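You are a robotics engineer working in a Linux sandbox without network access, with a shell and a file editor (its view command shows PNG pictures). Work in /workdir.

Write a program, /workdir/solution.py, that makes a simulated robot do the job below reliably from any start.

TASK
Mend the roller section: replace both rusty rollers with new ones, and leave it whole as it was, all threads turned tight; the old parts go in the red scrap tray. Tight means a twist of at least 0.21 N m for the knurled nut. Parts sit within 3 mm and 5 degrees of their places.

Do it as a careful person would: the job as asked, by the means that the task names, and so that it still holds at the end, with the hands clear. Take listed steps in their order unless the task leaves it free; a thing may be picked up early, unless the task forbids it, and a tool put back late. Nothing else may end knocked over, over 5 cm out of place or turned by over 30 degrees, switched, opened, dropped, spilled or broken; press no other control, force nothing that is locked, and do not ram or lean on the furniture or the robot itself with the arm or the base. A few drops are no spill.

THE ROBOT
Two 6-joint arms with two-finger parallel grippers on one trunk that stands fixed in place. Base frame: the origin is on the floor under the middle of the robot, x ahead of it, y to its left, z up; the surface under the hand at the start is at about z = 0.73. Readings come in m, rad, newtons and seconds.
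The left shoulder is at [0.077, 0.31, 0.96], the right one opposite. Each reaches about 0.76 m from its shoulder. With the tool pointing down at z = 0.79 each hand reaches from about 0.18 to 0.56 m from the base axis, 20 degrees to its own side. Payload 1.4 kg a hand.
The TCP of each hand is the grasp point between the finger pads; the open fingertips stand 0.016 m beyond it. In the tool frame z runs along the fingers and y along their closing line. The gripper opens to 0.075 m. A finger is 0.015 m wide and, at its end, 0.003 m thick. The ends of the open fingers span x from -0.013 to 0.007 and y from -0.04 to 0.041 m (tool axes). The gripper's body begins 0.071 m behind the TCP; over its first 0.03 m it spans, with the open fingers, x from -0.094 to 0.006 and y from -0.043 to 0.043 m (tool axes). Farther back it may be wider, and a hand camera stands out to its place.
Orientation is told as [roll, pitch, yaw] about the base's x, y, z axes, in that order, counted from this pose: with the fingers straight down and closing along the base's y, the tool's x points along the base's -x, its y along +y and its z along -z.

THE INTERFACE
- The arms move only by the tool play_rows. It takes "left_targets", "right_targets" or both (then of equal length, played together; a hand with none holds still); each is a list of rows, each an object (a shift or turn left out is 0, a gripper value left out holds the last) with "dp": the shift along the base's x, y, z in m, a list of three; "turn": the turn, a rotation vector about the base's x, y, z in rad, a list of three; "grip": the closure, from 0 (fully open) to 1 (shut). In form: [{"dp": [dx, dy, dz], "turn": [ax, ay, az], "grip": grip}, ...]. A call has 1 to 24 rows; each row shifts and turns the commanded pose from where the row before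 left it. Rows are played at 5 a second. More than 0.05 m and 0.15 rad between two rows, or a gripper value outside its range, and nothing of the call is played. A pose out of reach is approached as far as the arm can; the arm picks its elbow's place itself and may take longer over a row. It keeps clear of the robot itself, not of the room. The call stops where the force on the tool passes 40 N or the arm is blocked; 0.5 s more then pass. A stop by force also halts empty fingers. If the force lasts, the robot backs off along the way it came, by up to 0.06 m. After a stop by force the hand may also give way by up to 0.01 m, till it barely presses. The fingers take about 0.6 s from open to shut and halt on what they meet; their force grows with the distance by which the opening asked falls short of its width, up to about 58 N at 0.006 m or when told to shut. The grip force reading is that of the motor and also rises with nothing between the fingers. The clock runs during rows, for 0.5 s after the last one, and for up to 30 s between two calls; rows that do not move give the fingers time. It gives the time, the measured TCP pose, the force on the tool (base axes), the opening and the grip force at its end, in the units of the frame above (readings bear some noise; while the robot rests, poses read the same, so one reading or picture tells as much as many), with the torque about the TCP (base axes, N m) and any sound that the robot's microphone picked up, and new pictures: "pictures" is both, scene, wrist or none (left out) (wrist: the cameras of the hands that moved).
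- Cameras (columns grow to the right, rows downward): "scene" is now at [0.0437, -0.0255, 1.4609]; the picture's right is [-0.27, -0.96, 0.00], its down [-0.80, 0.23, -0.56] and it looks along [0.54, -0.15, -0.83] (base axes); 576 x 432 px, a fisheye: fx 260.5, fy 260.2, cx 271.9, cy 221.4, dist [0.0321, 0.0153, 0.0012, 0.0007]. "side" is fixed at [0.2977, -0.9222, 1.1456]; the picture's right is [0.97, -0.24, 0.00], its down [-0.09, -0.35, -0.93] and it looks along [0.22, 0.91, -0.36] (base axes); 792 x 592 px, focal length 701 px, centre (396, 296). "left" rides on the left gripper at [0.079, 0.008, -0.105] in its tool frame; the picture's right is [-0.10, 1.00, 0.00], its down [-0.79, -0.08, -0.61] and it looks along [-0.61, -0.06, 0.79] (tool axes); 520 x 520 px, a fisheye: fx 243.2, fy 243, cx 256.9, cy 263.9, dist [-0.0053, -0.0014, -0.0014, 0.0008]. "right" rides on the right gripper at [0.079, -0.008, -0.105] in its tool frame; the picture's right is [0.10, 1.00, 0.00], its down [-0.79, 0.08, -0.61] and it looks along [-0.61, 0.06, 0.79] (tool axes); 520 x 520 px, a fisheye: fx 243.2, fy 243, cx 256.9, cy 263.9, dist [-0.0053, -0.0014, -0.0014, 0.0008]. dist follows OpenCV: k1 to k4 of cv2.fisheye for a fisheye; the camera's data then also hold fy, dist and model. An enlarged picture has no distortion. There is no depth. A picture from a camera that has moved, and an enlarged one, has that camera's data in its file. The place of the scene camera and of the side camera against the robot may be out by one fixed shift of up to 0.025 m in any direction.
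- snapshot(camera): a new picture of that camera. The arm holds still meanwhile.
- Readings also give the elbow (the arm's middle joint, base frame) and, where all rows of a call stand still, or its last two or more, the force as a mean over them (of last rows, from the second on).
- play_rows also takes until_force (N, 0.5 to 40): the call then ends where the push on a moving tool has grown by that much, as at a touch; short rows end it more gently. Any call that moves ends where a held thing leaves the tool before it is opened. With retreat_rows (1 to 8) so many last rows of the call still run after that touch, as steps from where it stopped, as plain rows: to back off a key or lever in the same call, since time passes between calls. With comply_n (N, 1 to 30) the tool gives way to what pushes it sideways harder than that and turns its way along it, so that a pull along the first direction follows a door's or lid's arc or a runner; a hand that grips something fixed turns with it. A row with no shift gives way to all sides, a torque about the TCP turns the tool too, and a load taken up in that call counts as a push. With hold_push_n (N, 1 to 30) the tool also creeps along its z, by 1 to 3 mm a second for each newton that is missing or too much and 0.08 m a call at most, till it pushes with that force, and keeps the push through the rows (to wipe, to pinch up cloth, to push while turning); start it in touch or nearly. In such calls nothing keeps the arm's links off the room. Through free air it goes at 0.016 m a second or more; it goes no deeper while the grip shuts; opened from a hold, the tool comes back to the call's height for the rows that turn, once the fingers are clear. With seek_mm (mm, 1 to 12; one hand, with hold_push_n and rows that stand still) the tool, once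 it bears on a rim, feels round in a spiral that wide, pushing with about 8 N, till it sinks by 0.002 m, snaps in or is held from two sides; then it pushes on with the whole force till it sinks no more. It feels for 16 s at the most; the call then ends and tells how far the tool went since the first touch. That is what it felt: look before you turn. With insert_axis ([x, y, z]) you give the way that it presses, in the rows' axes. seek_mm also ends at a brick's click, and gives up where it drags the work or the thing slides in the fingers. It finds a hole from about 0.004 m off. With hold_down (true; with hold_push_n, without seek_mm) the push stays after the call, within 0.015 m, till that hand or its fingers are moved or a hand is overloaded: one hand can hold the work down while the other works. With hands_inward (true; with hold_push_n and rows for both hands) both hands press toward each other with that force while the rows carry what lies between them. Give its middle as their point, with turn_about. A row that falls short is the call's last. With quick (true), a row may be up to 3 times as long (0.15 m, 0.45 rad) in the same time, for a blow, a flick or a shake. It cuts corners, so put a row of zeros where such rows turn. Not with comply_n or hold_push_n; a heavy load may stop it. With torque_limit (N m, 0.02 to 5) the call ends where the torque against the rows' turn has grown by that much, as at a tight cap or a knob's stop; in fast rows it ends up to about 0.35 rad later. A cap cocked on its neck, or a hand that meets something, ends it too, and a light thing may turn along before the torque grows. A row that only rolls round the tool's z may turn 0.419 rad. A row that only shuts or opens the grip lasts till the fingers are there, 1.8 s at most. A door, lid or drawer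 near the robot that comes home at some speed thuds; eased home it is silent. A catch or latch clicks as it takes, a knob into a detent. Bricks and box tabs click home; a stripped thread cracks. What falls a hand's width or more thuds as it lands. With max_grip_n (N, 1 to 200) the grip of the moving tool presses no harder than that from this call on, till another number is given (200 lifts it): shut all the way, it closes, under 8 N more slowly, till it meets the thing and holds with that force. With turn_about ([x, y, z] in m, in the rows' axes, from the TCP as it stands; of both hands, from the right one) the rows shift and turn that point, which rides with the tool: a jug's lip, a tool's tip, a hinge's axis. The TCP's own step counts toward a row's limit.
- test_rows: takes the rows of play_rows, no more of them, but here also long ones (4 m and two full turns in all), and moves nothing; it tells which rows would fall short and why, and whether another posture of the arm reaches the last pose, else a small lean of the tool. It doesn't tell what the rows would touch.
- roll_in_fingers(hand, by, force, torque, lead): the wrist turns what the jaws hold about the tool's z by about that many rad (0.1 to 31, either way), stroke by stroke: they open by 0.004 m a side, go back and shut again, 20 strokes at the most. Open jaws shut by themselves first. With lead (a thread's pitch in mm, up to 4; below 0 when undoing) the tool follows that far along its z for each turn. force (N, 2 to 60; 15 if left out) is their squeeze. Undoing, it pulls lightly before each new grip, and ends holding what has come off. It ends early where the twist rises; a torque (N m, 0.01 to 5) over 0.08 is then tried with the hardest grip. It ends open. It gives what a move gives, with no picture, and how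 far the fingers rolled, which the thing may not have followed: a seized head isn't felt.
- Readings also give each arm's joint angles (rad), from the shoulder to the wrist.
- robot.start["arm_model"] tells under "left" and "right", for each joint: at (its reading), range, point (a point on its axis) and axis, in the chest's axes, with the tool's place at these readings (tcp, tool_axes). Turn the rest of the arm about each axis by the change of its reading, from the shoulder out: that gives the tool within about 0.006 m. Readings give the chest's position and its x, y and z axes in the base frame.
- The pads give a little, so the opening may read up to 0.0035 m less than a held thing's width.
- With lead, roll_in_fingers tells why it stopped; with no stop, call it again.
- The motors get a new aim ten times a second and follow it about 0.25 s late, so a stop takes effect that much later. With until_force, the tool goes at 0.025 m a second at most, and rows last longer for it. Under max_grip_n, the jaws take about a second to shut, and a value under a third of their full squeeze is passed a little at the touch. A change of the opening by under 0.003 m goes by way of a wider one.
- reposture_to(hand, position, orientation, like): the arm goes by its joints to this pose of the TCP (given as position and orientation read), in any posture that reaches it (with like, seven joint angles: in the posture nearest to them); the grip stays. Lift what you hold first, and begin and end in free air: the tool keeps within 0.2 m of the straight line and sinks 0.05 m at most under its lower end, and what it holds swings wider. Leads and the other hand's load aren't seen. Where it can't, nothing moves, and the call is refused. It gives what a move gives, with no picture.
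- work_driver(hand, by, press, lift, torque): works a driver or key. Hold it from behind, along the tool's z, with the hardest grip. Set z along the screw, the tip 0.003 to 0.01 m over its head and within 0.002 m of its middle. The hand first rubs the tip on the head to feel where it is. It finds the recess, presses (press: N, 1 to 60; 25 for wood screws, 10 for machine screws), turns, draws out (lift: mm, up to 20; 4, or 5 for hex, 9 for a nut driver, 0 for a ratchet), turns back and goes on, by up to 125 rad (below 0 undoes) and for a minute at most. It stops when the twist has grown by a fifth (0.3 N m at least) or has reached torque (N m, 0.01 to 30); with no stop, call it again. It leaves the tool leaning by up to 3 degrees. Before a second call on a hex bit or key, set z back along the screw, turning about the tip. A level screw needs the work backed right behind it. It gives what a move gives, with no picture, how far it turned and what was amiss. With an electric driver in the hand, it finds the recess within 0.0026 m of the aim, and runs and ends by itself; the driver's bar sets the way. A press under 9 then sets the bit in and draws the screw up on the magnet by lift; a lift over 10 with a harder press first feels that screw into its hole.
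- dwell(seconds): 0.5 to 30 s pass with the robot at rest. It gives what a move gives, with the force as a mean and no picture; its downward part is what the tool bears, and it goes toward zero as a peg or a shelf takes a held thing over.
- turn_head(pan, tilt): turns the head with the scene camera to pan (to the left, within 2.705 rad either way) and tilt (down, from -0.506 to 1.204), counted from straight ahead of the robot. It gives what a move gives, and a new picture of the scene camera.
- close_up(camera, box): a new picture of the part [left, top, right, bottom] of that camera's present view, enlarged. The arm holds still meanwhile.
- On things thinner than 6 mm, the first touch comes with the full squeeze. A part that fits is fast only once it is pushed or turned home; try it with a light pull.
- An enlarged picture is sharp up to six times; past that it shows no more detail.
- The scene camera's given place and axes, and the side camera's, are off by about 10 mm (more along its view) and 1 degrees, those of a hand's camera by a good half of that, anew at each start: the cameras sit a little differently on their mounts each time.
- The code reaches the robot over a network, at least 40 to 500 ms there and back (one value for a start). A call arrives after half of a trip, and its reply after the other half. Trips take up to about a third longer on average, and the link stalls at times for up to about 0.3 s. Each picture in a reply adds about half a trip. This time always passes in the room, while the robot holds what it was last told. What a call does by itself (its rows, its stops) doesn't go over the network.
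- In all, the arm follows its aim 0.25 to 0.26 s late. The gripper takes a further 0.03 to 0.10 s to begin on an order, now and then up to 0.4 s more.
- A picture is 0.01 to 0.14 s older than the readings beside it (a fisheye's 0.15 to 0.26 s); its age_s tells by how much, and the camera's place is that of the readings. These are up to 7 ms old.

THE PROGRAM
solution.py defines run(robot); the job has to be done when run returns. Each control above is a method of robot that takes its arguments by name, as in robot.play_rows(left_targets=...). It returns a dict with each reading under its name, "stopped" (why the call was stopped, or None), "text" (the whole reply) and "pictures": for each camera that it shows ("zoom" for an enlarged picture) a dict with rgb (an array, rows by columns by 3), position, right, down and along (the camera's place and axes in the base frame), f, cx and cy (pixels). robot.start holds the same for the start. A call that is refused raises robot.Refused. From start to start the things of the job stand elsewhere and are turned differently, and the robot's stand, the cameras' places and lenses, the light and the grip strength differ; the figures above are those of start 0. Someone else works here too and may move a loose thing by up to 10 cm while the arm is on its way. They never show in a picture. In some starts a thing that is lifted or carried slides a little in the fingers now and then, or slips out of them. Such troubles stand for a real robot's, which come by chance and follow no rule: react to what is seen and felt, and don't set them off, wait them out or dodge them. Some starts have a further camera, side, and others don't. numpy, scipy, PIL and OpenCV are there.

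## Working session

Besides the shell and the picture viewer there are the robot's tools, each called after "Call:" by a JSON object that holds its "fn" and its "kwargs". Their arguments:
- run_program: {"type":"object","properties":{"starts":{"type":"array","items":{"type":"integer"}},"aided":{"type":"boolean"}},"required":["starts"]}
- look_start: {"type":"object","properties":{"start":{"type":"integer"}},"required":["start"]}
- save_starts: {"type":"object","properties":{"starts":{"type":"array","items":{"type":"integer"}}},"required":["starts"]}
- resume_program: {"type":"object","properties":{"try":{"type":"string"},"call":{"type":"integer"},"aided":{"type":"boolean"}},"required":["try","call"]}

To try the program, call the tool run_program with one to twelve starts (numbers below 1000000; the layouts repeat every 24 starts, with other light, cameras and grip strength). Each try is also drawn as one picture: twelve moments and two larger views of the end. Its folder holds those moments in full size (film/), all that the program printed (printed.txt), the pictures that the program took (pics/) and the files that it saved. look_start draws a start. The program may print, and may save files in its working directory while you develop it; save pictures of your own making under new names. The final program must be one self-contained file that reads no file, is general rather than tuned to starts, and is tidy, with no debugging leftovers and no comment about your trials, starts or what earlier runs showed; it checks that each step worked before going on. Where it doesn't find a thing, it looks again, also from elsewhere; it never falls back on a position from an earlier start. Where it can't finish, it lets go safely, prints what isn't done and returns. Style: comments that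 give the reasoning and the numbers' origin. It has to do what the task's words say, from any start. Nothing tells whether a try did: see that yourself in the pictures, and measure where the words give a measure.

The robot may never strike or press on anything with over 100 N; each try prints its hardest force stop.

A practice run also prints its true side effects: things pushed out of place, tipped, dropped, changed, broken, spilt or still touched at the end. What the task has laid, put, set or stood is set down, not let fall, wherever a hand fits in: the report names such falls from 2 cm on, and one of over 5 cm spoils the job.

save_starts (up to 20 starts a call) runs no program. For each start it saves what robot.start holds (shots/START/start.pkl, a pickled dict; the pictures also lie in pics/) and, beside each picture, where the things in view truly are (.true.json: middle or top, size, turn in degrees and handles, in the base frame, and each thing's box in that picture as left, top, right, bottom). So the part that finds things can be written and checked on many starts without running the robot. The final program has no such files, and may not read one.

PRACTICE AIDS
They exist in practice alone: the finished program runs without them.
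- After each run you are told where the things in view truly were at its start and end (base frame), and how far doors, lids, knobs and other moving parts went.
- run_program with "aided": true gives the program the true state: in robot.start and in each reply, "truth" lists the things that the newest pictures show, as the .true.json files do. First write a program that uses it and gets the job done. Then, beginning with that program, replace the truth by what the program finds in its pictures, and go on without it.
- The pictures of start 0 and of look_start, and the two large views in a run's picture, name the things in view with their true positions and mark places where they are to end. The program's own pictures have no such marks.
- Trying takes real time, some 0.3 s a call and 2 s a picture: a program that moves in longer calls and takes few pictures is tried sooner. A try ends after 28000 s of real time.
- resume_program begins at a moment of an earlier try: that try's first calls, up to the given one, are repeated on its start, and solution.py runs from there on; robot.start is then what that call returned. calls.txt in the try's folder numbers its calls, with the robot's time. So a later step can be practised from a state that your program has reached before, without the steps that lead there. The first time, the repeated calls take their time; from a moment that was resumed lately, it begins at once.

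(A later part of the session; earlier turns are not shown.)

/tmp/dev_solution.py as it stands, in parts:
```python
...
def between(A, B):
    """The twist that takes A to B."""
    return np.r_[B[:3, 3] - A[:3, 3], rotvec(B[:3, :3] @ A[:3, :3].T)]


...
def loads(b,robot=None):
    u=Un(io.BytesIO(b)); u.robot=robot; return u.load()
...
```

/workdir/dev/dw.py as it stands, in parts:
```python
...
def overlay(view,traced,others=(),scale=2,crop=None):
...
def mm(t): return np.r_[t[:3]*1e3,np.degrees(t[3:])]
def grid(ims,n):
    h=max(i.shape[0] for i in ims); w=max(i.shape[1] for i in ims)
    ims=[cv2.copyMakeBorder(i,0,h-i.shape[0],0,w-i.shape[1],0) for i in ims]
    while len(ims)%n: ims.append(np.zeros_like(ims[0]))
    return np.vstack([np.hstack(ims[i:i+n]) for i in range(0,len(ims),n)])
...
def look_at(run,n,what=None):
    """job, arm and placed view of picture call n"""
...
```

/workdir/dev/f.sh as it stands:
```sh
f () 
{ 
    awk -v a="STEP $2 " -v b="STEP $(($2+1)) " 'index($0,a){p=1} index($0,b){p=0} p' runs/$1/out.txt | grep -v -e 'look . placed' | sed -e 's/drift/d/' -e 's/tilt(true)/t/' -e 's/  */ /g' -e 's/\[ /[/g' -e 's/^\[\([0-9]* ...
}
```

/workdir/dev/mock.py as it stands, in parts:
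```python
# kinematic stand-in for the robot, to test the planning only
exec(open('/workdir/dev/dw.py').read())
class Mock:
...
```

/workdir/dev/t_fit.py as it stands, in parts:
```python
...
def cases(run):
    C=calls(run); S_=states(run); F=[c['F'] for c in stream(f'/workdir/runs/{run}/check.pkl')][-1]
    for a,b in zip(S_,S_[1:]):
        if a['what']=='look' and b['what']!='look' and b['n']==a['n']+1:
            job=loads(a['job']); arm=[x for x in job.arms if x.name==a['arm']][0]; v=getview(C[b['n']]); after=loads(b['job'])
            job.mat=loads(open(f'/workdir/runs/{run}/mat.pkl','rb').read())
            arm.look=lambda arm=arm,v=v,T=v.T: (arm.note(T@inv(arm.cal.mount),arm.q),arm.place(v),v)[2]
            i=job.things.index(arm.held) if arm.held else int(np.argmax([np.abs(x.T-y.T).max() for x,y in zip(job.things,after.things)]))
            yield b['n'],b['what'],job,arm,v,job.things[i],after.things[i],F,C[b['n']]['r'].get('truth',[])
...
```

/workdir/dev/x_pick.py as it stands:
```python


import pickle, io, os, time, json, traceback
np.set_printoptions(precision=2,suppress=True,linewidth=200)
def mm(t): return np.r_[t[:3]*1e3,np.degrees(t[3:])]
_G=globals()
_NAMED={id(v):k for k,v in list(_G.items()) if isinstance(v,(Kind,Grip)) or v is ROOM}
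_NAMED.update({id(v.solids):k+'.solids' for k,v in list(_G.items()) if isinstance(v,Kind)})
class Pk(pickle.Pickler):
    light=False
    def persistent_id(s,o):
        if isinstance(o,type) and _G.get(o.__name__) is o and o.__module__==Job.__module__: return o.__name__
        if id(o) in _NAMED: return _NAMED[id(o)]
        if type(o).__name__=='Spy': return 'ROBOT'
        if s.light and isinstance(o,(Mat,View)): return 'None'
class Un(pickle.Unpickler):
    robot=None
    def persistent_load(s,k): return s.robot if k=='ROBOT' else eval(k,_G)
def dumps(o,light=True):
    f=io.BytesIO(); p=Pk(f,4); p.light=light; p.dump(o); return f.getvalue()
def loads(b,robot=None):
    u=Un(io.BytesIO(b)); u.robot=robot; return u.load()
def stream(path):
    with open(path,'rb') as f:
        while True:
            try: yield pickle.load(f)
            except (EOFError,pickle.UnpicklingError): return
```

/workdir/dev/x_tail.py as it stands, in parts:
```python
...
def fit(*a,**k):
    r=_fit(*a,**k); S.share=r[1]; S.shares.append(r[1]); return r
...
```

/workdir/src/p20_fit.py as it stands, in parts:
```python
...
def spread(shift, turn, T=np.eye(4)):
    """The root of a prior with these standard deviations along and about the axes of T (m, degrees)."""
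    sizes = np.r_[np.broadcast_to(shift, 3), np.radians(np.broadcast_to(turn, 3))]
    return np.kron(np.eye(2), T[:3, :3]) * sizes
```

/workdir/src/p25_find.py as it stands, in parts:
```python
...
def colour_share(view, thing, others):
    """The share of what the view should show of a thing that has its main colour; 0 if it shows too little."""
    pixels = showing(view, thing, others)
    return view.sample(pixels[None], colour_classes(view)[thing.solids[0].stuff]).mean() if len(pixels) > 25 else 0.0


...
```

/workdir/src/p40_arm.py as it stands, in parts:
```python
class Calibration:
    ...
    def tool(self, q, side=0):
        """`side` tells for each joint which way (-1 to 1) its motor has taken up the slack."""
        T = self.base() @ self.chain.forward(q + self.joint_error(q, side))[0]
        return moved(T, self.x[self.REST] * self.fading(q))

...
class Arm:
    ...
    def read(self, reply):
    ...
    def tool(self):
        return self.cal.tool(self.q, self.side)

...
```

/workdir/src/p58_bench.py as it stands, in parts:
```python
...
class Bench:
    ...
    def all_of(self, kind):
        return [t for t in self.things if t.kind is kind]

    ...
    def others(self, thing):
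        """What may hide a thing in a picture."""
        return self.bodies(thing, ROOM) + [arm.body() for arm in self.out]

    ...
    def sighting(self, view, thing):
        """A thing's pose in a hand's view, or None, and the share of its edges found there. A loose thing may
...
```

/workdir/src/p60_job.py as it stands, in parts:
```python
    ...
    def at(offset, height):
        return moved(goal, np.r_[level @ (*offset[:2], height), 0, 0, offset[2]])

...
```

```bash
cd /workdir && . dev/f.sh; for r in 015 017 018 019; do echo $r; f ${r}_start4 10 | head -9 | cut -c1-135; done; f 023_start46 15 | grep -v dab | head -14; f 023_start27 15 | grep -v 'dab 30' | head -24
```

```text
015
138 STEP 10 park bar cpu 46
138 plan bar[r off-0 p12 t18]
143 SETBACK the fingers did not get around the bar
145 plan bar[r off-0 p12 t18]
151 SETBACK the fingers did not get around the bar
153 plan bar[r off-0 p12 t18]
157 SETBACK the fingers did not get around the bar
159 plan bar[r off-0 p12 t18]
165 SETBACK the fingers did not get around the bar
017
018
019
329 STEP 15 seat bar cpu 95
329 plan bar[r off-12 p38 t-6]
334 locate bar 94 [-41.4 -214.8 9.8 -0. 0.2] moved [1. -0.2 -0.2 0. 0.1 0. ] err [0.6 -2.8 0.8] yaw 90.0 t 0.0
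335 reach True [0.5 1.5 -0.3 0.1 -0.1 0.1]
339 grasp bar 80 w 15.7 [-40.1 -212.4 52.6 -0.3 0.3] slid [0.8 2.3 -0.1 0.4 0.2 -0. ] err [-0.1 -2.4 0.6] yaw 89.7 t 4.0
342 grasp bar 91 w 15.7 [92. -3.5 92.2 89.9 -0.8] slid [0. -0.2 -0.1 0.4 -0.1 -0.2] err [-0. -1.5 1.2] yaw 89.9 t 4.0
406 SETBACK the bar did not find its seat
406 lower failed [92.2 -0.6 71.4 89.7 -0.2] F [1.0, -0.2, 0.4]
408 ! stopped in row 11 (right hand): the force on the tool passed its limit at 40 N (the readings are from after the stop); 
408 SETBACK stopped in row 11 (right hand): the force on the tool passed its limit at 40 N (the readin
413 SEARCH bar
426 found [146. 9.7 9.2 88.2 0. ] err [53. 9.7 -59.8] yaw -89.8 t 0.0
426 SETBACK no way was found to move the bar
426 SETBACK no way was found to move the bar
296 STEP 15 seat bar cpu 109
296 plan bar[r off-9 p24 t-6]
301 locate bar 83/66/0/37 [-210.3 -78.8 9.5 90. 0. ] moved [0.5 -143.9 -0.3 -0.1 -0. -0. ] err [-0.3 -143.8 0.5] yaw 90.0 t 0
301 reach False 
301 plan bar[r off-9 p24 t-6]
303 locate bar 47/98/12 [-209.5 62.5 9.4 -90. -0.2] moved [0.5 141.3 -0.1 -0.3 -0. 0. ] err [0.5 -2.5 0.4] yaw -90.0 t 0.0
303 reach False 
303 plan bar[r off-9 p24 t-6]
305 locate bar 86 [-210.4 64.1 10.1 90. -0. ] moved [-0.9 1.6 0.7 0.2 -0. -0.1] err [-0.4 -0.9 1.1] yaw 90.0 t 0.0
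307 reach True [-0.6 -0.2 -0.8 -0.3 0.2 0.2]
311 grasp bar 93 w 15.7 [-209.4 65.9 54.9 89.8 0.3] slid [-0.9 1.7 -0.8 0.4 -0.3 -0.2] err [-0.4 -1.1 0.9] yaw 89.8 t 6.0
311 lower False [-209.4 65.9 54.9 89.8 0.3] F [-0.7, 0.2, -4.1]
313 grasp bar 90 w 15.7 [-216.5 68. 52.9 89.8 0.1] slid [0.2 -0.1 -0.3 0.5 -0. -0.2] err [-1.5 -2. 0.9] yaw 89.8 t 5.0
316 lower True [-216.3 68.3 10. 89.7 0.2] F [-0.9, -0.4, 9.9]
319 locate bar 80 [-213.7 70.2 9.5 89.7 0.1] moved [2.6 1.8 -0.5 -0.2 0. 0. ] err [-0.7 0.2 0.5] yaw 89.7 t 0.0
319 plan bar[r off-9 p24 t-6]
321 locate bar 89/58/17 [-214.8 -72.6 9. 89.7 -0.1] moved [-0.8 -142.8 -0.5 -0.1 0.2 -0. ] err [-1.8 -142.6 -0. ] yaw 89.7 t 
321 reach False 
321 plan bar[r off-10 p32 t-3]
324 locate bar 36/71/0/36 [-213.1 62.6 10.5 89.7 -0.3] moved [1.4 135.2 1.5 -0.2 -0. 0. ] err [-0.1 -7.4 1.5] yaw 89.7 t 0.0
324 reach False 
324 plan bar[r off-9 p24 t-6]
327 locate bar 81 [-214. 69. 10.4 89.7 -0.1] moved [-0.9 6.5 -0. 0.2 -0. -0.1] err [-1. -1. 1.4] yaw 89.7 t 0.0
327 reach False 
```

```bash
cd /workdir && cat > dev/t_loc.py <<'E'
# t_loc.py start:call:kind ...  : how the nearest thing of a kind fits in that picture
exec(open('/workdir/dev/dw.py').read())
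ims=[]
for a in sys.argv[2:]:
    k,n,kind=a.split(':'); run=sys.argv[1]+'_start'+k; n=int(n); kind=eval(kind)
    job,arm,v=look_at(run,n); job.mat=loads(open(f'/workdir/runs/{run}/mat.pkl','rb').read())
    t=min(job.all_of(kind),key=lambda t:np.linalg.norm(t.T[:3,3]-arm.tool[:3,3])); o=job.others(t)
    m,sh,_=fit(v,[t],o,t.T[:3,3],spread(*t.kind.doubt,t.T)); T,s2=job.sighting(v,t)
    print(a,'raw %.2f'%sh,mm(between(t.T,m@t.T)).round(0),'col %.2f'%colour_share(v,t.at(m@t.T),o),'sight %.2f'%s2,None if T is None else mm(between(t.T,T))[:3].round(0))
    im=overlay(v,[t],o,1); cv2.putText(im,a,(5,20),0,0.6,(255,255,255)); ims.append(im[:400,60:460])
cv2.imwrite('/tmp/m.png',grid(ims,min(len(ims),3)))
E
python3 dev/t_loc.py 023 27:301:BAR 28:167:NUT 39:76:NUT 27:292:NEW_ROLLER 39:274:NEW_ROLLER 46:161:NUT
```

```text
27:301:BAR raw 0.83 [ 0. -1.  0.  0. -0.  0.] col 0.42 sight 0.66 [   0. -144.   -0.]
28:167:NUT raw 0.83 [ 1. -2. -1. -0.  0.  0.] col 0.35 sight 0.00 None
39:76:NUT raw 0.89 [-0. -0.  0. -0.  0. -0.] col 0.01 sight 0.00 None
27:292:NEW_ROLLER raw 0.42 [-0.  0.  1.  0.  1. -0.] col 0.95 sight 0.00 None
39:274:NEW_ROLLER raw 0.41 [ 1.  3.  0.  0. -0. -2.] col 0.84 sight 0.00 None
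46:161:NUT raw 0.00 [0. 0. 0. 0. 0. 0.] col 0.00 sight 0.00 None
```

View /tmp/m.png

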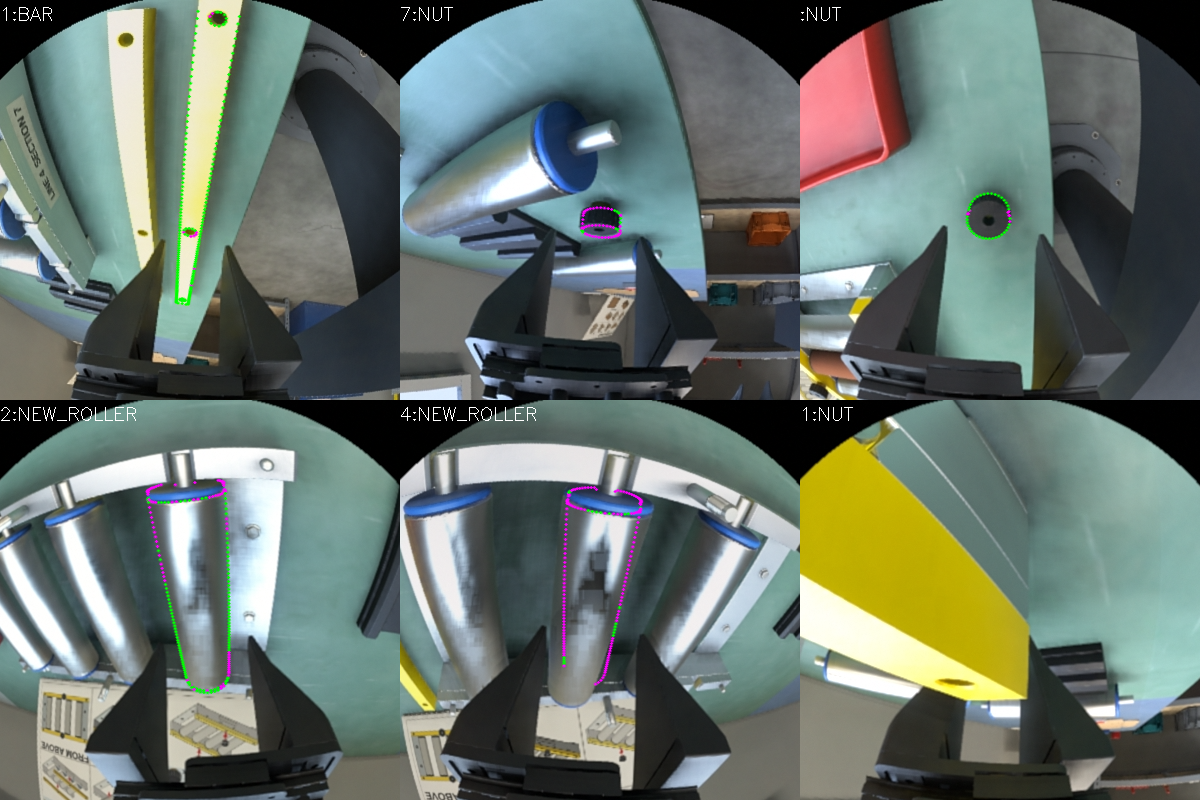

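```bash
cd /workdir; wc -l src/*; cat src/p60_job.py
```

```text
   235 src/p10_geom.py
    94 src/p15_parts.py
    51 src/p17_grip.py
   184 src/p20_fit.py
   208 src/p25_find.py
    57 src/p30_kin.py
   300 src/p40_arm.py
   177 src/p50_plan.py
    98 src/p55_nut.py
   253 src/p58_bench.py
   349 src/p60_job.py
  2006 total


def feel_in(arm, goal):
    """Takes the held part past the ledges over its seat by touch, since the pictures may mislead by more than its
    play. It dabs where the seat most likely is; each dab that is stopped rules out the places around it. Returns
    the goal as corrected."""
    thing, level = arm.held, rot(Z * heading(goal[:3, 0]))
    # Where the seat may truly be: along the part, which is the way that the camera looks, across it, and turned.
    seats = np.random.default_rng(0).standard_t(5, (1500, 3)) * (0.002, 0.0009, 0.004)
    belief, drift = np.ones(len(seats)), np.zeros(3)

    def at(offset, height):
        return moved(goal, np.r_[level @ (*offset[:2], height), 0, 0, offset[2]])

    for ledge, reach, play in thing.kind.grip.ledges:
        nearness = np.exp(-0.5 * (((seats[:400, None] - seats) / np.minimum(play, (0.002, 0.002, 0.006))) ** 2).sum(2))
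        top = ledge
        for count in range(30):
            aim = seats[(nearness @ belief).argmax()]
            over, under = (at(aim - drift, ledge + height) @ inv(arm.grasp) for height in (0.002, -0.007))
            arm.follow(arm.run_up(arm.cal.angles(over)) + arm.line(over, under, 0.015), 1, free=False)
            arm.rest()
            off = between(goal, thing.T)
            landed, height = np.r_[off[:3] @ level[:, :2], off[5]], off[2] + reach * abs(thing.T[2, 0])
            fits = np.exp(-np.linalg.norm((seats - landed) / play, axis=1) ** 4)
            DAB(arm, thing, aim, drift, landed, height, ledge)
            if height < top - 0.003:
                belief *= fits + 0.05
                break
            # A dab that is stopped also tells the ledge's height better than a picture, and where the arm drifts.
            belief *= 1 - 0.95 * fits
            top = np.clip(height, top, ledge + 0.003)
            drift += (landed - aim) / min(count + 1.4, 3)
        else:
            raise Setback(f"the {thing.kind.name} did not find its seat")
    return at(np.average(seats, 0, belief) - drift, 0)


class Job(Bench):
    """The moves of the repair. Each step starts from what is known, so that it can be begun again at any point."""

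    def attempt(self, step, *args):
        """Does a step, with new tries after setbacks."""
        for arm in self.arms:
            arm.aim, arm.shunned = None, []
        for self.setbacks in range(8):
            try:
                if self.setbacks:
                    self.recover()
                return step(*args)
            except (Setback, self.robot.Refused) as setback:
                reason = str(setback)
        raise GiveUp(reason)

    def recover(self):
        """Brings the working hand into free air, with its load if it still has it."""
        for arm in self.out:
            if arm.aim is not None:
                arm.shunned.append(arm.aim)
            arm.aim = None
            arm.rest()
            if arm.held and not arm.held.kind.grip.fits(arm.width):
                arm.held.lost = True
                arm.carry(None)
            if not arm.held and arm.reply[arm.name + "_gripper_force"] > 5:
                arm.set_width(min(arm.width + 0.018, FULL_OPENING))
            if arm.tool[2, 3] < TABLE_Z + 0.12:
                above, height = lifted(arm, arm.q, 0.05), arm.tool[2, 3]
                try:
                    arm.follow(route(arm, above, arm.width, []) + arm.run_up(above))
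                finally:
                    if arm.held and arm.tool[2, 3] < min(height + 0.015, TABLE_Z + 0.11):
                        # What keeps the load from rising also bears it.
                        arm.held.lost = True
                        arm.carry(None)

    def holder(self, thing):
        return next((arm for arm in self.arms if arm.held is thing), None)

    def reach(self, arm, thing, T):
        """Puts the open fingers around a thing at the tool pose T, which follows the thing if that is a little off.
        False if something has been moved by more, so that the way has to be planned anew."""
        grip, before, arm.aim = thing.kind.grip, thing.T, T
        self.go(arm, T @ BACK, grip.opening)
        view = self.look(arm)
        changed = self.changes(view, T[:3, 3], thing)
        if not thing.seated or thing.kind is NUT:
            self.locate(view, thing)
        if changed or miss(before, thing.T, grip.span) > 0.006:
            return False
        T = thing.T @ inv(before) @ T
        arm.settle(T @ BACK, 0.004, 0.03)
        arm.glide(T, 0.04)
        if miss(arm.tool, T, 0.03) < 0.008:
            arm.settle(T, 0.002, 0.03, 2)
        if miss(arm.tool, T, 0.03) > 0.005:
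            raise Setback(f"the fingers did not get around the {thing.kind.name}")
        return True

    def seize(self, arm, thing):
        """Grips a thing and lifts it clear; one that sticks is let be."""
        grip, start, was = thing.kind.grip, arm.tool, (thing.T, thing.seated)
        arm.set_width(0.0)
        if not grip.fits(arm.width):
            raise Setback(f"the fingers did not close on the {thing.kind.name}")
        arm.carry(thing)
        thing.seated = False
        arm.glide(raised(arm.tool, grip.lift), 0.03, free=False)
        arm.rest()
        if thing.T[2, 3] - was[0][2, 3] < 0.35 * grip.lift:
            arm.glide(start, 0.03, free=False)
            self.let_go(arm, grip)
            thing.T, thing.seated = was
            raise Setback(f"the {thing.kind.name} sticks")
        self.check_grasp(arm)

    def in_section(self, thing, T):
        return clearance(T[None], thing.kind.grip.balls, [self.frame])[0] < 0.004

    def lower(self, arm, goals, costs):
        """Sets the held thing down at the best of some poses. False if none is in reach, and None if something
        there has been moved. A place where it doesn't go down is kept free from then on."""
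        thing, grip = arm.held, arm.held.kind.grip
        # Fingertips that only just touch the table do no harm, so the poses are tried 3 mm higher.
        cost = strain(arm, raised(goals, 0.003) @ inv(arm.grasp), grip, self.bodies(thing), costs)
        if not np.isfinite(cost.min()):
            return False
        goal = goals[cost.argmin()]
        above, arm.aim = raised(goal, grip.lift), goal @ inv(arm.grasp)
        self.go(arm, above @ inv(arm.grasp))
        if self.changes(self.check_grasp(arm), goal[:3, 3], thing):
            return None
        if self.in_section(thing, goal):
            goal = feel_in(arm, goal)
        else:
            arm.settle(above @ inv(arm.grasp), 0.003, grip.span)
        arm.glide(raised(goal, -0.002) @ inv(arm.grasp), 0.025, free=False, rest=1)
        arm.glide(raised(goal, -0.002) @ inv(arm.grasp), 0.025, free=False, push=3.0)
        arm.rest()
        if thing.T[2, 3] - goal[2, 3] > 0.005:
            self.reserved[object()] = thing.at(goal)
            raise Setback(f"the {thing.kind.name} did not go down into its place")
        return True

    def let_go(self, arm, grip):
        arm.carry(None)
        arm.set_width(grip.opening)
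        arm.glide(arm.tool @ BACK, 0.06)

    def places(self, thing, step=0.015, turn=15):
        """Free places on the mat for a thing; near ones are the cheaper."""
        kept_free = [body for owner, body in self.reserved.items() if owner is not thing]
        poses, costs = spots(thing, self.mat, self.bodies(thing) + kept_free, step, turn)
        costs += 5 * np.linalg.norm(poses[:, :3, 3] - thing.T[:3, 3], axis=1)
        costs += 20 * np.maximum(0, np.min([np.linalg.norm(poses[:, :2, 3] - arm.chain.base[:2], axis=1)
                                            for arm in self.arms], 0) - 0.45)
        costs += 0.5 * (1 - poses[:, :3, 0] @ thing.T[:3, 0])
        kept = np.argsort(costs)[:300]
        return poses[kept], costs[kept]

    def plan(self, thing, goals, costs):
        """The arm and the tool pose to take a thing with, and where that arm is to put it: at the goals if one arm
        can do it all, else at a stop from which either can take it on."""
        grip, obstacles = thing.kind.grip, self.bodies(thing)
        thing.T = raised(thing.T, max(0, rest_height(thing.kind, thing.T, self.beneath(thing)) - thing.T[2, 3]))
        options = []
        for arm in self.arms:
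            cost, tools = best_holds(arm, grip, thing.T[None], [0], goals, obstacles)
            cost += costs + (arm not in self.out)
            options.append((cost.min(), arm, tools[cost.argmin()], goals, costs))
        # A way that strains the arm badly is worse than a second pick, which counts as 6.
        if min(option[0] for option in options) > 12:
            stops, onward = self.places(thing, 0.04, 30)
            empty = self.empty_seats(thing) if grip is ROLLER_GRIP else []
            stops, onward = np.array([*stops, *empty]), np.r_[onward, np.zeros(len(empty))]
            onward += 6 + np.min([best_holds(arm, grip, goals, costs, stops, obstacles)[0] for arm in self.arms], 0)
            for arm in self.arms:
                cost, tools = best_holds(arm, grip, thing.T[None], [0], stops, obstacles)
                options.append(((cost + onward).min(), arm, tools[(cost + onward).argmin()], stops, onward))
        best = min(options, key=lambda option: option[0])
        if not np.isfinite(best[0]):
            raise Setback(f"no way was found to move the {thing.kind.name}")
        return best[1:]

    def move(self, thing, choose_goals, done):
        """Takes a thing toward the poses that `choose_goals` gives with their costs, until it is seen to be `done`."""
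        grip, stuck = thing.kind.grip, self.setbacks % 3 == 0 < self.setbacks and self.holder(thing)
        for _ in range(10):
            self.search(thing)
            arm = self.holder(thing)
            if arm is None and done(thing):
                return
            stops, costs = goals, _ = choose_goals(thing)
            if arm is None:
                arm, T, stops, costs = self.plan(thing, goals, costs)
                if not self.reach(arm, thing, T):
                    continue
                self.seize(arm, thing)
            # After three setbacks, a thing still in the hand is put on the mat, to be taken with another hold.
            down = (arm is not stuck) and self.lower(arm, *variants(grip, stops, costs))
            stuck = None
            if down is False:
                down = self.lower(arm, *variants(grip, *self.places(thing, 0.03, 30)))
            if down is False:
                raise Setback(f"the {thing.kind.name} can't be set down as it is held")
            if down:
                self.let_go(arm, grip)
                self.locate(self.look(arm), thing)
        raise Setback(f"the {thing.kind.name} did not get to its place")

    def reserve(self, bars):
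        """Keeps places free for both bars, lest the first one or a nut is parked where it leaves no room."""
        options = []
        for bar in bars:
            poses, costs = self.places(bar)
            others = self.bodies(bar, *self.all_of(NUT))
            costs += np.min([best_holds(arm, BAR_GRIP, bar.T[None], [0], poses, others)[0] for arm in self.arms], 0)
            options.append((poses, np.minimum(costs, 99)))
        (firsts, first_costs), (seconds, second_costs) = options
        gaps = np.array([clearance(seconds, BAR_GRIP.balls, [bars[0].at(T)], 0.06) for T in firsts])
        total = first_costs[:, None] + second_costs + np.where(gaps > 0.02, (0.025 / gaps.clip(0.02)) ** 2, 99)
        i, j = np.unravel_index(total.argmin(), total.shape)
        self.reserved = {bars[0]: bars[0].at(firsts[i]), bars[1]: bars[1].at(seconds[j])}

    def park(self, thing):
        """Lays a part on the mat, clear of the section."""
        def parked(thing):
            return not self.in_section(thing, thing.T) and thing.T[2, 3] < TABLE_Z + thing.kind.rest + 0.008

        self.move(thing, self.places, parked)
        self.reserved.pop(thing, None)

    def scrap(self, roller):
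        tray, olds = self.all_of(TRAY)[0], self.all_of(OLD_ROLLER)

        def inside(thing):
            """Both ends of the axle are within the walls and under their rim."""
            return np.all(np.abs(apply(inv(tray.T) @ thing.T, (-0.1 * X, 0.1 * X))) < (0.121, 0.076, 0.04))

        def goals(thing):
            poses, costs = tray_places(self.arms, tray, self.bodies(thing), not any(map(inside, olds)))
            if not len(poses):
                raise Setback("there is no room in the tray")
            return poses, costs

        if self.holder(roller) is None:
            self.search(tray)
            self.locate(self.look_at(tray.T[:3, 3], self.varied((0.0, 0.6, -0.6))[0]), tray)
        self.move(roller, goals, inside)

    def seat(self, part):
        """Puts a part in its place in the section and makes sure that it sits there."""
        self.move(part, lambda thing: (thing.home[None], np.zeros(1)), lambda thing: misfit(thing) < 1)
        part.seated = True
        if part.kind is BAR:
            part.T = part.home

    def wrench(self, nut):
        options = [(*turning(arm, nut.home[:3, 3], self.bodies(nut)), arm) for arm in self.arms]
        merit, grasp, window, arm = max(options, key=lambda option: option[0] + (option[3] in self.out))
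        if grasp is None:
            raise GiveUp("a nut is out of reach")
        return Wrench(arm, nut, grasp, window)

    def wrench_on(self, nut):
        """A hand around a nut that is on its stud."""
        wrench = self.wrench(nut)
        if not self.reach(wrench.arm, nut, wrench.nut_at(wrench.middle, wrench.turns) @ wrench.grasp):
            raise Setback("the nut is not as it was")
        wrench.gauge()
        return wrench

    def take_off(self, nut):
        self.search(nut)
        if nut.seated:
            wrench = self.wrench_on(nut)
            wrench.undo()
            self.check_grasp(wrench.arm)
        self.park(nut)

    def put_on(self, nut):
        """Brings a nut to its stud and starts it on the thread."""
        wrench = self.wrench(nut)
        arm = wrench.arm
        if self.holder(nut) is None:
            cost = strain(arm, nut.T @ NUT_GRIP.alike @ wrench.grasp, NUT_GRIP, self.bodies(nut))
            nut.T = nut.T @ NUT_GRIP.alike[cost.argmin()]
            if not self.reach(arm, nut, nut.T @ wrench.grasp):
                raise Setback("the nut has been moved")
            self.seize(arm, nut)
        starts = np.array([wrench.nut_at(a, THREAD_TURNS) for a in np.linspace(wrench.middle, wrench.last, 4)])
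        if not self.lower(arm, starts, 0.1 * np.arange(4)):
            raise Setback("the nut can't be brought over its stud")
        self.check_grasp(arm)
        off = nut.T[:3, 3] - starts[0, :3, 3]
        if off[2] > 0.003 or abs(off @ arm.tool[:3, 1]) > 0.003:
            raise Setback("the nut did not slip over its stud")
        arm.carry(None)
        nut.seated, wrench.turns = True, THREAD_TURNS
        return wrench

    def screw_on(self, nut):
        self.search(nut)
        wrench = self.wrench_on(nut) if nut.seated else self.put_on(nut)
        wrench.do_up()
        wrench.swing(wrench.middle)
        wrench.arm.glide(wrench.arm.tool @ BACK, 0.06)
        self.locate(self.look(wrench.arm), nut)
        if misfit(nut) > 0.8:
            self.wrench_on(nut).undo()
            raise Setback("the nut jammed above its seat")

    def steps(self):
        """The repair as (what is to be done, step, arguments); the parts are known after the first step."""
        yield "find the parts", self.survey
        for arm in sorted(self.arms, key=lambda arm: -np.linalg.norm(self.frame.T[:3, 3] - arm.chain.base)):
            yield "measure the arms", self.calibrate, arm
        for thing in self.spares + self.all_of(TRAY):
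            yield "find the parts", self.search, thing
        nuts, bars, olds = (self.all_of(kind) for kind in (NUT, BAR, OLD_ROLLER))
        yield "find room for the bars", self.reserve, bars
        for nut in nuts:
            yield "take the nuts off", self.take_off, nut
        for bar in bars:
            yield "take the bars off", self.park, bar
        for old in olds:
            yield "put the rusty rollers in the tray", self.scrap, old
        if self.spares[0].home is None:
            # The seats are in the order of v, so the spares' ways don't cross.
            self.spares.sort(key=lambda spare: apply(inv(self.frame.T), spare.T[:3, 3])[1])
        for spare, old in zip(self.spares, olds):
            spare.home = old.home
            yield "fit the new rollers", self.seat, spare
        for bar in bars[::-1]:
            yield "put the bars back", self.seat, bar
        for nut in nuts[::-1]:
            yield "screw the nuts tight", self.screw_on, nut
        for arm in self.arms:
            yield "clear the hands", self.stow, arm


def run(robot):
    job = Job(robot)
    for task, *step in job.steps():
        try:
            job.attempt(*step)
        except GiveUp as reason:
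            print(f"Not done: could not {task} ({reason}).")
            return
```

```bash
cd /workdir; cat src/p17_grip.py; cat src/p58_bench.py
```

```text
def hold(pitch, reach, offset=0.0, tilt=0.0, yaw=0.0):
    """The tool in a thing's axes. The fingertips pass the thing's x axis by `reach` at `offset` from its middle,
    and the tool leans along that axis by `pitch` and across it by `tilt` (degrees)."""
    pitch, tilt, yaw = np.radians([pitch, tilt, yaw])
    # The pad's middle lies 3 mm beside the tool's axis.
    return pose(offset * X, rot(X * tilt) @ tool_axes(yaw, pitch)) @ pose((0.003, 0, reach - FINGER[0, 0]))


class Grip:
    """How a sort of thing is held: its `holds` with a cost for each, the turns that leave it `alike`, its `size`
    between the fingers and their `opening` around it, its weight (N), the `lift` that takes it clear of its
    seat, how far it may `slide` in the hand (m, degrees; tool axes), and balls that fill it. On the way into its
    seat it has to pass `ledges`: each has a height over the seat, meets the thing at some distance from its
    middle, and leaves it some play (m along, m across, rad about the vertical)."""

    def __init__(self, solids, holds, alike, size, opening, weight, lift, slide, balls, ledges):
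        poses, costs = (np.array(column) for column in zip(*holds))
        clear = clearance(poses, hand_balls(opening), [Body(solids, np.eye(4))]) > 0.004
        self.holds, self.costs, self.alike = poses[clear], costs[clear], np.array(alike)
        self.size, self.opening, self.weight, self.lift, self.slide = size, opening, weight, lift, slide
        self.widths, self.balls, self.ledges = (size + 0.004, opening), np.array(balls), ledges
        self.span = np.max(self.balls[:, 0] + self.balls[:, 3])

    def fits(self, width):
        """Whether shut fingers at this width hold such a thing; the pads give, so it reads up to 3.5 mm too thin."""
        return -0.0045 < width - self.size < 0.004


# An upright hold in the middle is the surest; a leaning one, or one off the middle, only adds reach.
NUT_GRIP = Grip(nut_solids(), [(hold(lean, 0.007), (lean / 30) ** 2) for lean in (0, 10, 20, 28, 35, 42, 47)],
                [turned(Z * a) for a in np.radians(np.arange(0, 360, 15))],
                0.03, 0.052, 0.4, 0.016, ((0.003, 0, 0.002), (0, 3, 0)), [(0, 0, 0, 0.016)],
                [(0.0045, 0, (0.0011, 0.0011, 1))])
BAR_GRIP = Grip(bar_solids(),
                [(hold(pitch, 0.006 - abs(pitch) / 8000 - abs(tilt) / 4000, offset, tilt, yaw),
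                  (pitch / 25) ** 2 + (tilt / 5) ** 2 + (offset / 0.04) ** 2)
                 for pitch in (-28, -20, -12, 0, 12, 24, 32, 38) for tilt in range(-18, 19, 3)
                 for offset in (-0.04, 0, 0.04) for yaw in (0, 180)],
                [np.eye(4)], 0.016, 0.036, 2.5, 0.042, ((0.006, 0, 0.003), (4, 4, 0)),
                [(x, 0, 0, 0.01) for x in np.linspace(-0.15, 0.15, 21)],
                [(STUD_TOP - RAIL_TOP, 0, (0.0018, 0.0018, 1)), (PIN_TOP - RAIL_TOP, PIN_V, (0.0015, 0.0015, 0.01))])
ROLLER_GRIP = Grip(roller_solids(False),
                   [(hold(pitch, reach, offset), (pitch / 35) ** 2 + (offset / 0.04) ** 2 + (0.011 - reach) / 0.008)
                    for pitch in (-25, -12, 0, 15, 30, 40, 48) for reach in (0.0065, 0.011)
                    for offset in np.linspace(-0.066, 0.066, 7)],
                   [turned(X * a) @ turned(Z * b) for a in np.radians([0, -12, 12, -24, 24, -36, 36]) for b in (0, np.pi)],
                   0.04, 0.052, 2.5, 0.045, ((0.008, 0, 0.004), (0, 5, 0)),
                   [(x, 0, 0, 0.02) for x in np.linspace(-0.066, 0.066, 9)] + [(x, 0, 0, 0.006) for x in (-0.094, 0.094)],
                   [(0.025, 0.084, (0.0023, 0.01, 1)), (0.011, RAIL_U, (0.0023, 0.003, 0.03))])


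class GiveUp(Exception):
    """A step can't be done."""


class Bench:
    """What is known of the things on the table, and the looking that keeps it true."""

    # The square of the table that the arms can reach.
    MIDDLE, HALF = np.array([0.45, 0.08]), 0.7

    def __init__(self, robot):
        self.robot = robot
        self.arms = [Arm(robot, name) for name in ("right", "left")]
        self.out = list(self.arms)
        self.fixtures, self.things, self.spares, self.reserved = [ROOM], [], [], {}
        self.frame, self.mat = None, None
        self.scene_fix = np.eye(4)
        self.setbacks = 0

    def bodies(self, *without):
        return [b for b in self.fixtures + [t for t in self.things if not t.lost] if b not in without]

    def all_of(self, kind):
        return [t for t in self.things if t.kind is kind]

    def varied(self, choices):
        """The choices in an order that changes with each setback, so that a new try looks from elsewhere."""
        return np.roll(choices, -self.setbacks)

    def travel(self, arm, q, width=None):
        run_up = arm.run_up(q)
        arm.follow(route(arm, run_up[0], max(arm.width, width or 0), self.bodies(arm.held)) + run_up[1:], width=width)

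    def stow(self, arm):
        """Swings an arm out to its own side, where it is clear of the other one and of the scene camera's view."""
        if arm in self.out:
            yaw = np.sign(arm.chain.base[1]) * np.radians(75)
            place = arm.chain.base + rot(Z * yaw) @ (0.33, 0, 0.08)
            self.travel(arm, arm.cal.angles(pose(place, tool_axes(yaw, 0.26))))
            self.out.remove(arm)

    def go(self, arm, T, width=None):
        """Takes a tool to a pose over the table; only one arm is there at a time."""
        for other in self.arms:
            if other is not arm:
                self.stow(other)
        self.out = [arm]
        self.travel(arm, arm.cal.angles(T), width)

    def enlarged(self, whole, points):
        pixels = whole.project(points)
        corners = np.clip([pixels.min(0), pixels.max(0)], 0, np.array(whole.rgb.shape[1::-1]) - 1).astype(int)
        view = View(self.robot.close_up(camera="scene", box=corners.ravel().tolist())["pictures"]["zoom"])
        view.T = self.scene_fix @ view.T
        return view

    def scene(self):
        """The whole table from the head, and enlarged views of its right, middle and left."""
        for arm in self.arms:
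            self.stow(arm)
        whole = View(self.robot.turn_head(pan=float(self.varied((0.1, -0.1, 0.3))[0]), tilt=1.0)["pictures"]["scene"])
        whole.T = self.scene_fix @ whole.T
        return [whole] + [self.enlarged(whole, [(x, y, TABLE_Z) for x in (0.15, 0.45, 0.8) for y in ys])
                          for ys in ((-0.65, -0.15), (-0.25, 0.3), (0.2, 0.8))]

    def find_section(self, views):
        """Finds the section by its yellow bars. That it stands level on the table also corrects the scene camera."""
        score, F = TopView(views, TABLE_Z + 0.06, self.MIDDLE, self.HALF).matches(FRAME_PATTERN, HALF_TURN, 1)[0]
        F[2, 3] = TABLE_Z
        if F[:2, 0] @ F[:2, 3] < 0:
            F = F @ turned(Z * np.pi)
        view = self.enlarged(views[0], apply(F, [(u, v, 0.03) for u in (-0.16, 0.16) for v in (-0.22, 0.22)]))
        fixed = [Body(frame_solids(), F)] + [Thing(BAR, F @ seat, True) for seat in BAR_SEATS]
        motion, share, _ = fit(view, fixed, [], F[:3, 3], spread((0.012, 0.012, 0.015), (1, 1, 2)))
        F = motion @ F
        rust = [colour_share(view, Thing(OLD_ROLLER, F @ seat), []) for seat in ROLLER_SEATS]
        if score < 0.35 or share < 0.4 or sorted(rust)[2] < 0.3:
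            raise Setback("the roller section was not found")
        parts = [Thing(OLD_ROLLER if r >= sorted(rust)[2] else NEW_ROLLER, F @ seat, True)
                 for r, seat in zip(rust, ROLLER_SEATS)]
        parts += [Thing(kind, F @ seat, True) for kind, seats in ((BAR, BAR_SEATS), (NUT, NUT_SEATS)) for seat in seats]
        frame = Body(frame_solids(), F)
        motion = fit(view, [frame, *parts], [], F[:3, 3], spread(0.005, 1), np.zeros(6))[0]
        F = motion @ F
        level = moved(np.eye(4), np.r_[0, 0, 0, np.cross(F[:3, 2], Z)], view.T[:3, 3])
        level = raised(level, TABLE_Z - apply(level, F[:3, 3])[2])
        for body in (frame, *parts):
            body.home = body.T = level @ motion @ body.T
        for each in views:
            each.T = level @ each.T
        self.scene_fix, self.frame = level @ self.scene_fix, frame
        self.fixtures, self.things = [ROOM, frame], parts

    def survey(self):
        views = self.scene()
        self.find_section(views)
        self.mat = Mat(views, self.MIDDLE, self.HALF)
        # The leaflet stands behind the section and faces the robot; it is only an obstacle.
        top = TopView(views, TABLE_Z, apply(self.frame.T, (0.18, 0, 0)), 0.4, self.bodies(ROOM))
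        score, T = top.matches(LEAFLET_PATTERN, heading(self.frame.T[:3, 0]) + np.radians(np.arange(-24, 25, 3)), 1)[0]
        if score > 0.3:
            self.fixtures.append(Body(leaflet_solids(), T))
        loose = [Thing(kind, self.frame.T, lost=True) for kind in (TRAY, CRADLE, NEW_ROLLER, NEW_ROLLER)]
        self.things += loose
        self.spares = loose[2:]
        # Spares cover a part of their cradle and are raised by it, so these get a second look.
        for thing in loose + loose[1:]:
            self.spot(thing, views, self.MIDDLE, self.HALF)
        self.mat.survey(self.bodies(ROOM))

    def others(self, thing):
        """What may hide a thing in a picture."""
        return self.bodies(thing, ROOM) + [arm.body() for arm in self.out]

    def empty_seats(self, thing):
        """The places in the section that such a thing fits and that no other one fills."""
        seats = {NUT_GRIP: NUT_SEATS, BAR_GRIP: BAR_SEATS, ROLLER_GRIP: ROLLER_SEATS}.get(thing.kind.grip, [])
        taken = [t.T[:3, 3] for t in self.things if t.kind.grip is thing.kind.grip and t is not thing and not t.lost]
        return [T for T in (self.frame.T @ seat for seat in seats)
                if all(np.linalg.norm(place - T[:3, 3]) > 0.02 for place in taken)]

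    def beneath(self, thing):
        """What a thing may lie in; a nut would not show in the black cradle."""
        return [t for t in self.things if t.kind.bed and t is not thing and not t.lost
                and (t.kind, thing.kind) != (CRADLE, NUT)]

    def hunt(self, thing, views, centre, half):
        beneath = self.beneath(thing)
        known = [body for body in self.others(thing) if body not in beneath]
        return hunt(views, thing.kind, known, beneath, centre, half, self.mat)

    def spot(self, thing, views, centre, half):
        """Hunts for a thing in these views; True if it was found."""
        T = self.hunt(thing, views, centre, half)[0]
        if T is not None:
            thing.T, thing.lost = T, False
        return T is not None

    def spot_seated(self, thing, view):
        """Whether the view shows a part in one of its seats; a nut may stand higher on its stud."""
        for seat in self.empty_seats(thing):
            T, share = refine(view, Thing(thing.kind, raised(seat, 0.003 * (thing.kind is NUT))), self.others(thing),
                              ON_STUD if thing.kind is NUT else None)
            if share > 0.6 and np.linalg.norm(T[:2, 3] - seat[:2, 3]) < 0.004 and T[2, 3] - seat[2, 3] < 0.011:
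                thing.T, thing.lost, thing.seated = T, False, thing.kind is NUT
                return True
        return False

    def look(self, arm, mount=False):
        """A picture from a hand. The frame, where it shows, corrects the arm's calibration."""
        view = arm.look()
        if mount and not arm.learn_mount(view):
            raise Setback("the fingers were not seen")
        seated = [t for t in self.things if t.seated]
        exact = [self.frame] + [t for t in seated if t.kind is BAR]
        rough = [t for t in seated if t not in exact]
        view.placed = arm.learn_pose(view, exact, rough, self.bodies(ROOM, *exact, *rough))
        return view

    def look_at(self, point, swing, arm=None, mount=False):
        arm = arm or self.nearest_arm(point)
        T = vantage(arm, point, swing, self.bodies())
        if T is None:
            raise Setback("there is no place to look from")
        self.go(arm, T, FULL_OPENING)
        return self.look(arm, mount)

    def calibrate(self, arm):
        """Views of the section from three sides tell the arm's errors apart, and may show what it hid before."""
        arm.cal = Calibration(arm.chain, arm.cal.mount)
        for i, swing in enumerate(self.varied((0.0, 0.9, -0.9))):
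            view = self.look_at(self.frame.T[:3, 3], swing, arm, i == 0)
            if not view.placed:
                raise Setback(f"the {arm.name} hand's camera did not find the section")
            for thing in self.things:
                if thing.lost and thing.kind is not CRADLE and i > 0:
                    self.spot(thing, [view], self.frame.T[:3, 3], 0.35)

    def nearest_arm(self, point):
        return min(self.arms, key=lambda arm: np.linalg.norm(point - arm.chain.base))

    def sighting(self, view, thing):
        """A thing's pose in a hand's view, or None, and the share of its edges found there. A loose thing may
        have been moved by a hand's width."""
        T, share = refine(view, thing, self.others(thing), ON_STUD if thing.seated and thing.kind is NUT else None)
        best = T if share else None, share
        if share < 0.7 and not thing.seated:
            other = self.hunt(thing, [view], thing.T[:3, 3], 0.28)
            if other[0] is not None and other[1] >= 1.1 * share:
                best = other
        return best

    def locate(self, view, thing):
        T = self.sighting(view, thing)[0]
        if T is None:
            thing.lost, thing.seated = True, False
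            raise Setback(f"the {thing.kind.name} is not where it was")
        thing.T = T

    def changes(self, view, point, but):
        """Whether the view shows that one of the loose things around a point has been moved, which is noted.
        Things that are half hidden or seen at under 25 degrees are too easily mistaken, and are left as they are."""
        changed = False
        for thing in self.things:
            sight = thing.T[:3, 3] - view.T[:3, 3]
            if thing is but or thing.seated or thing.lost or np.linalg.norm(thing.T[:3, 3] - point) > 0.25:
                continue
            if unit(sight)[2] < -0.42 and len(showing(view, thing, self.others(thing))) > 120:
                T, share = self.sighting(view, thing)
                # A fit is the less exact the farther off the thing is, and the cradle's edges are faint.
                doubt = 0.004 + 0.05 * np.linalg.norm(sight) + 0.005 * (thing.kind is CRADLE)
                if share > 0.65 and apart(T, thing) > doubt and np.linalg.norm(T[:3, 3] - thing.T[:3, 3]) < 0.14:
                    thing.T, changed = T, True
        return changed

    def search(self, thing):
        """Looks for a thing if it is lost: around its last place, from the head, then all over the mat."""
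        def found_near(point, swing):
            view = self.look_at(point, swing)
            return self.spot_seated(thing, view) or self.spot(thing, [view], point, 0.35)

        if not thing.lost or any(found_near(thing.T[:3, 3], swing) for swing in self.varied((0.0, 0.8, -0.8))):
            return
        if self.spot(thing, self.scene(), self.MIDDLE, self.HALF):
            return
        places = [apply(self.frame.T, (u, v, 0)) for v in (-0.4, -0.15, 0.15, 0.4) for u in (-0.15, 0.1)]
        if not any(found_near(place, 0.0) for place in places):
            raise GiveUp(f"a {thing.kind.name} could not be found")

    def check_grasp(self, arm):
        """Measures how the held thing sits in the fingers, and returns the view. The fingers keep it centred and
        square between them; it has slid only if a wider search fits clearly better than its last place does."""
        thing, view = arm.held, self.look(arm)
        tool, others = arm.tool, self.others(thing)
        skew = np.cross(thing.T[:3, 0], unit(np.cross(tool[:3, 1], np.cross(thing.T[:3, 0], tool[:3, 1]))))
        thing.T = moved(thing.T, np.r_[0, 0, 0, skew])
        thing.T = pose(-tool[:3, 1] * apply(inv(tool), thing.T[:3, 3])[1]) @ thing.T
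        best = np.eye(4), 0.0
        for scale, first, margin in ((0.5, np.zeros(6), 0), (1, None, 0.06), (2.5, None, 0.12)):
            root = scale * spread(*thing.kind.grip.slide, tool) + spread(0.0006, 0.4, tool)
            root[:3] += np.cross(root[3:].T, thing.T[:3, 3] - tool[:3, 3]).T
            motion, share, _ = fit(view, [thing], others, thing.T[:3, 3], root, first)
            if share - margin > best[1]:
                best = motion, share - margin
            if best[1] > 0.8:
                break
        if best[1] < 0.35:
            raise Setback(f"the {thing.kind.name} does not show in the fingers as it should")
        thing.T = best[0] @ thing.T
        arm.carry(thing)
        return view
```

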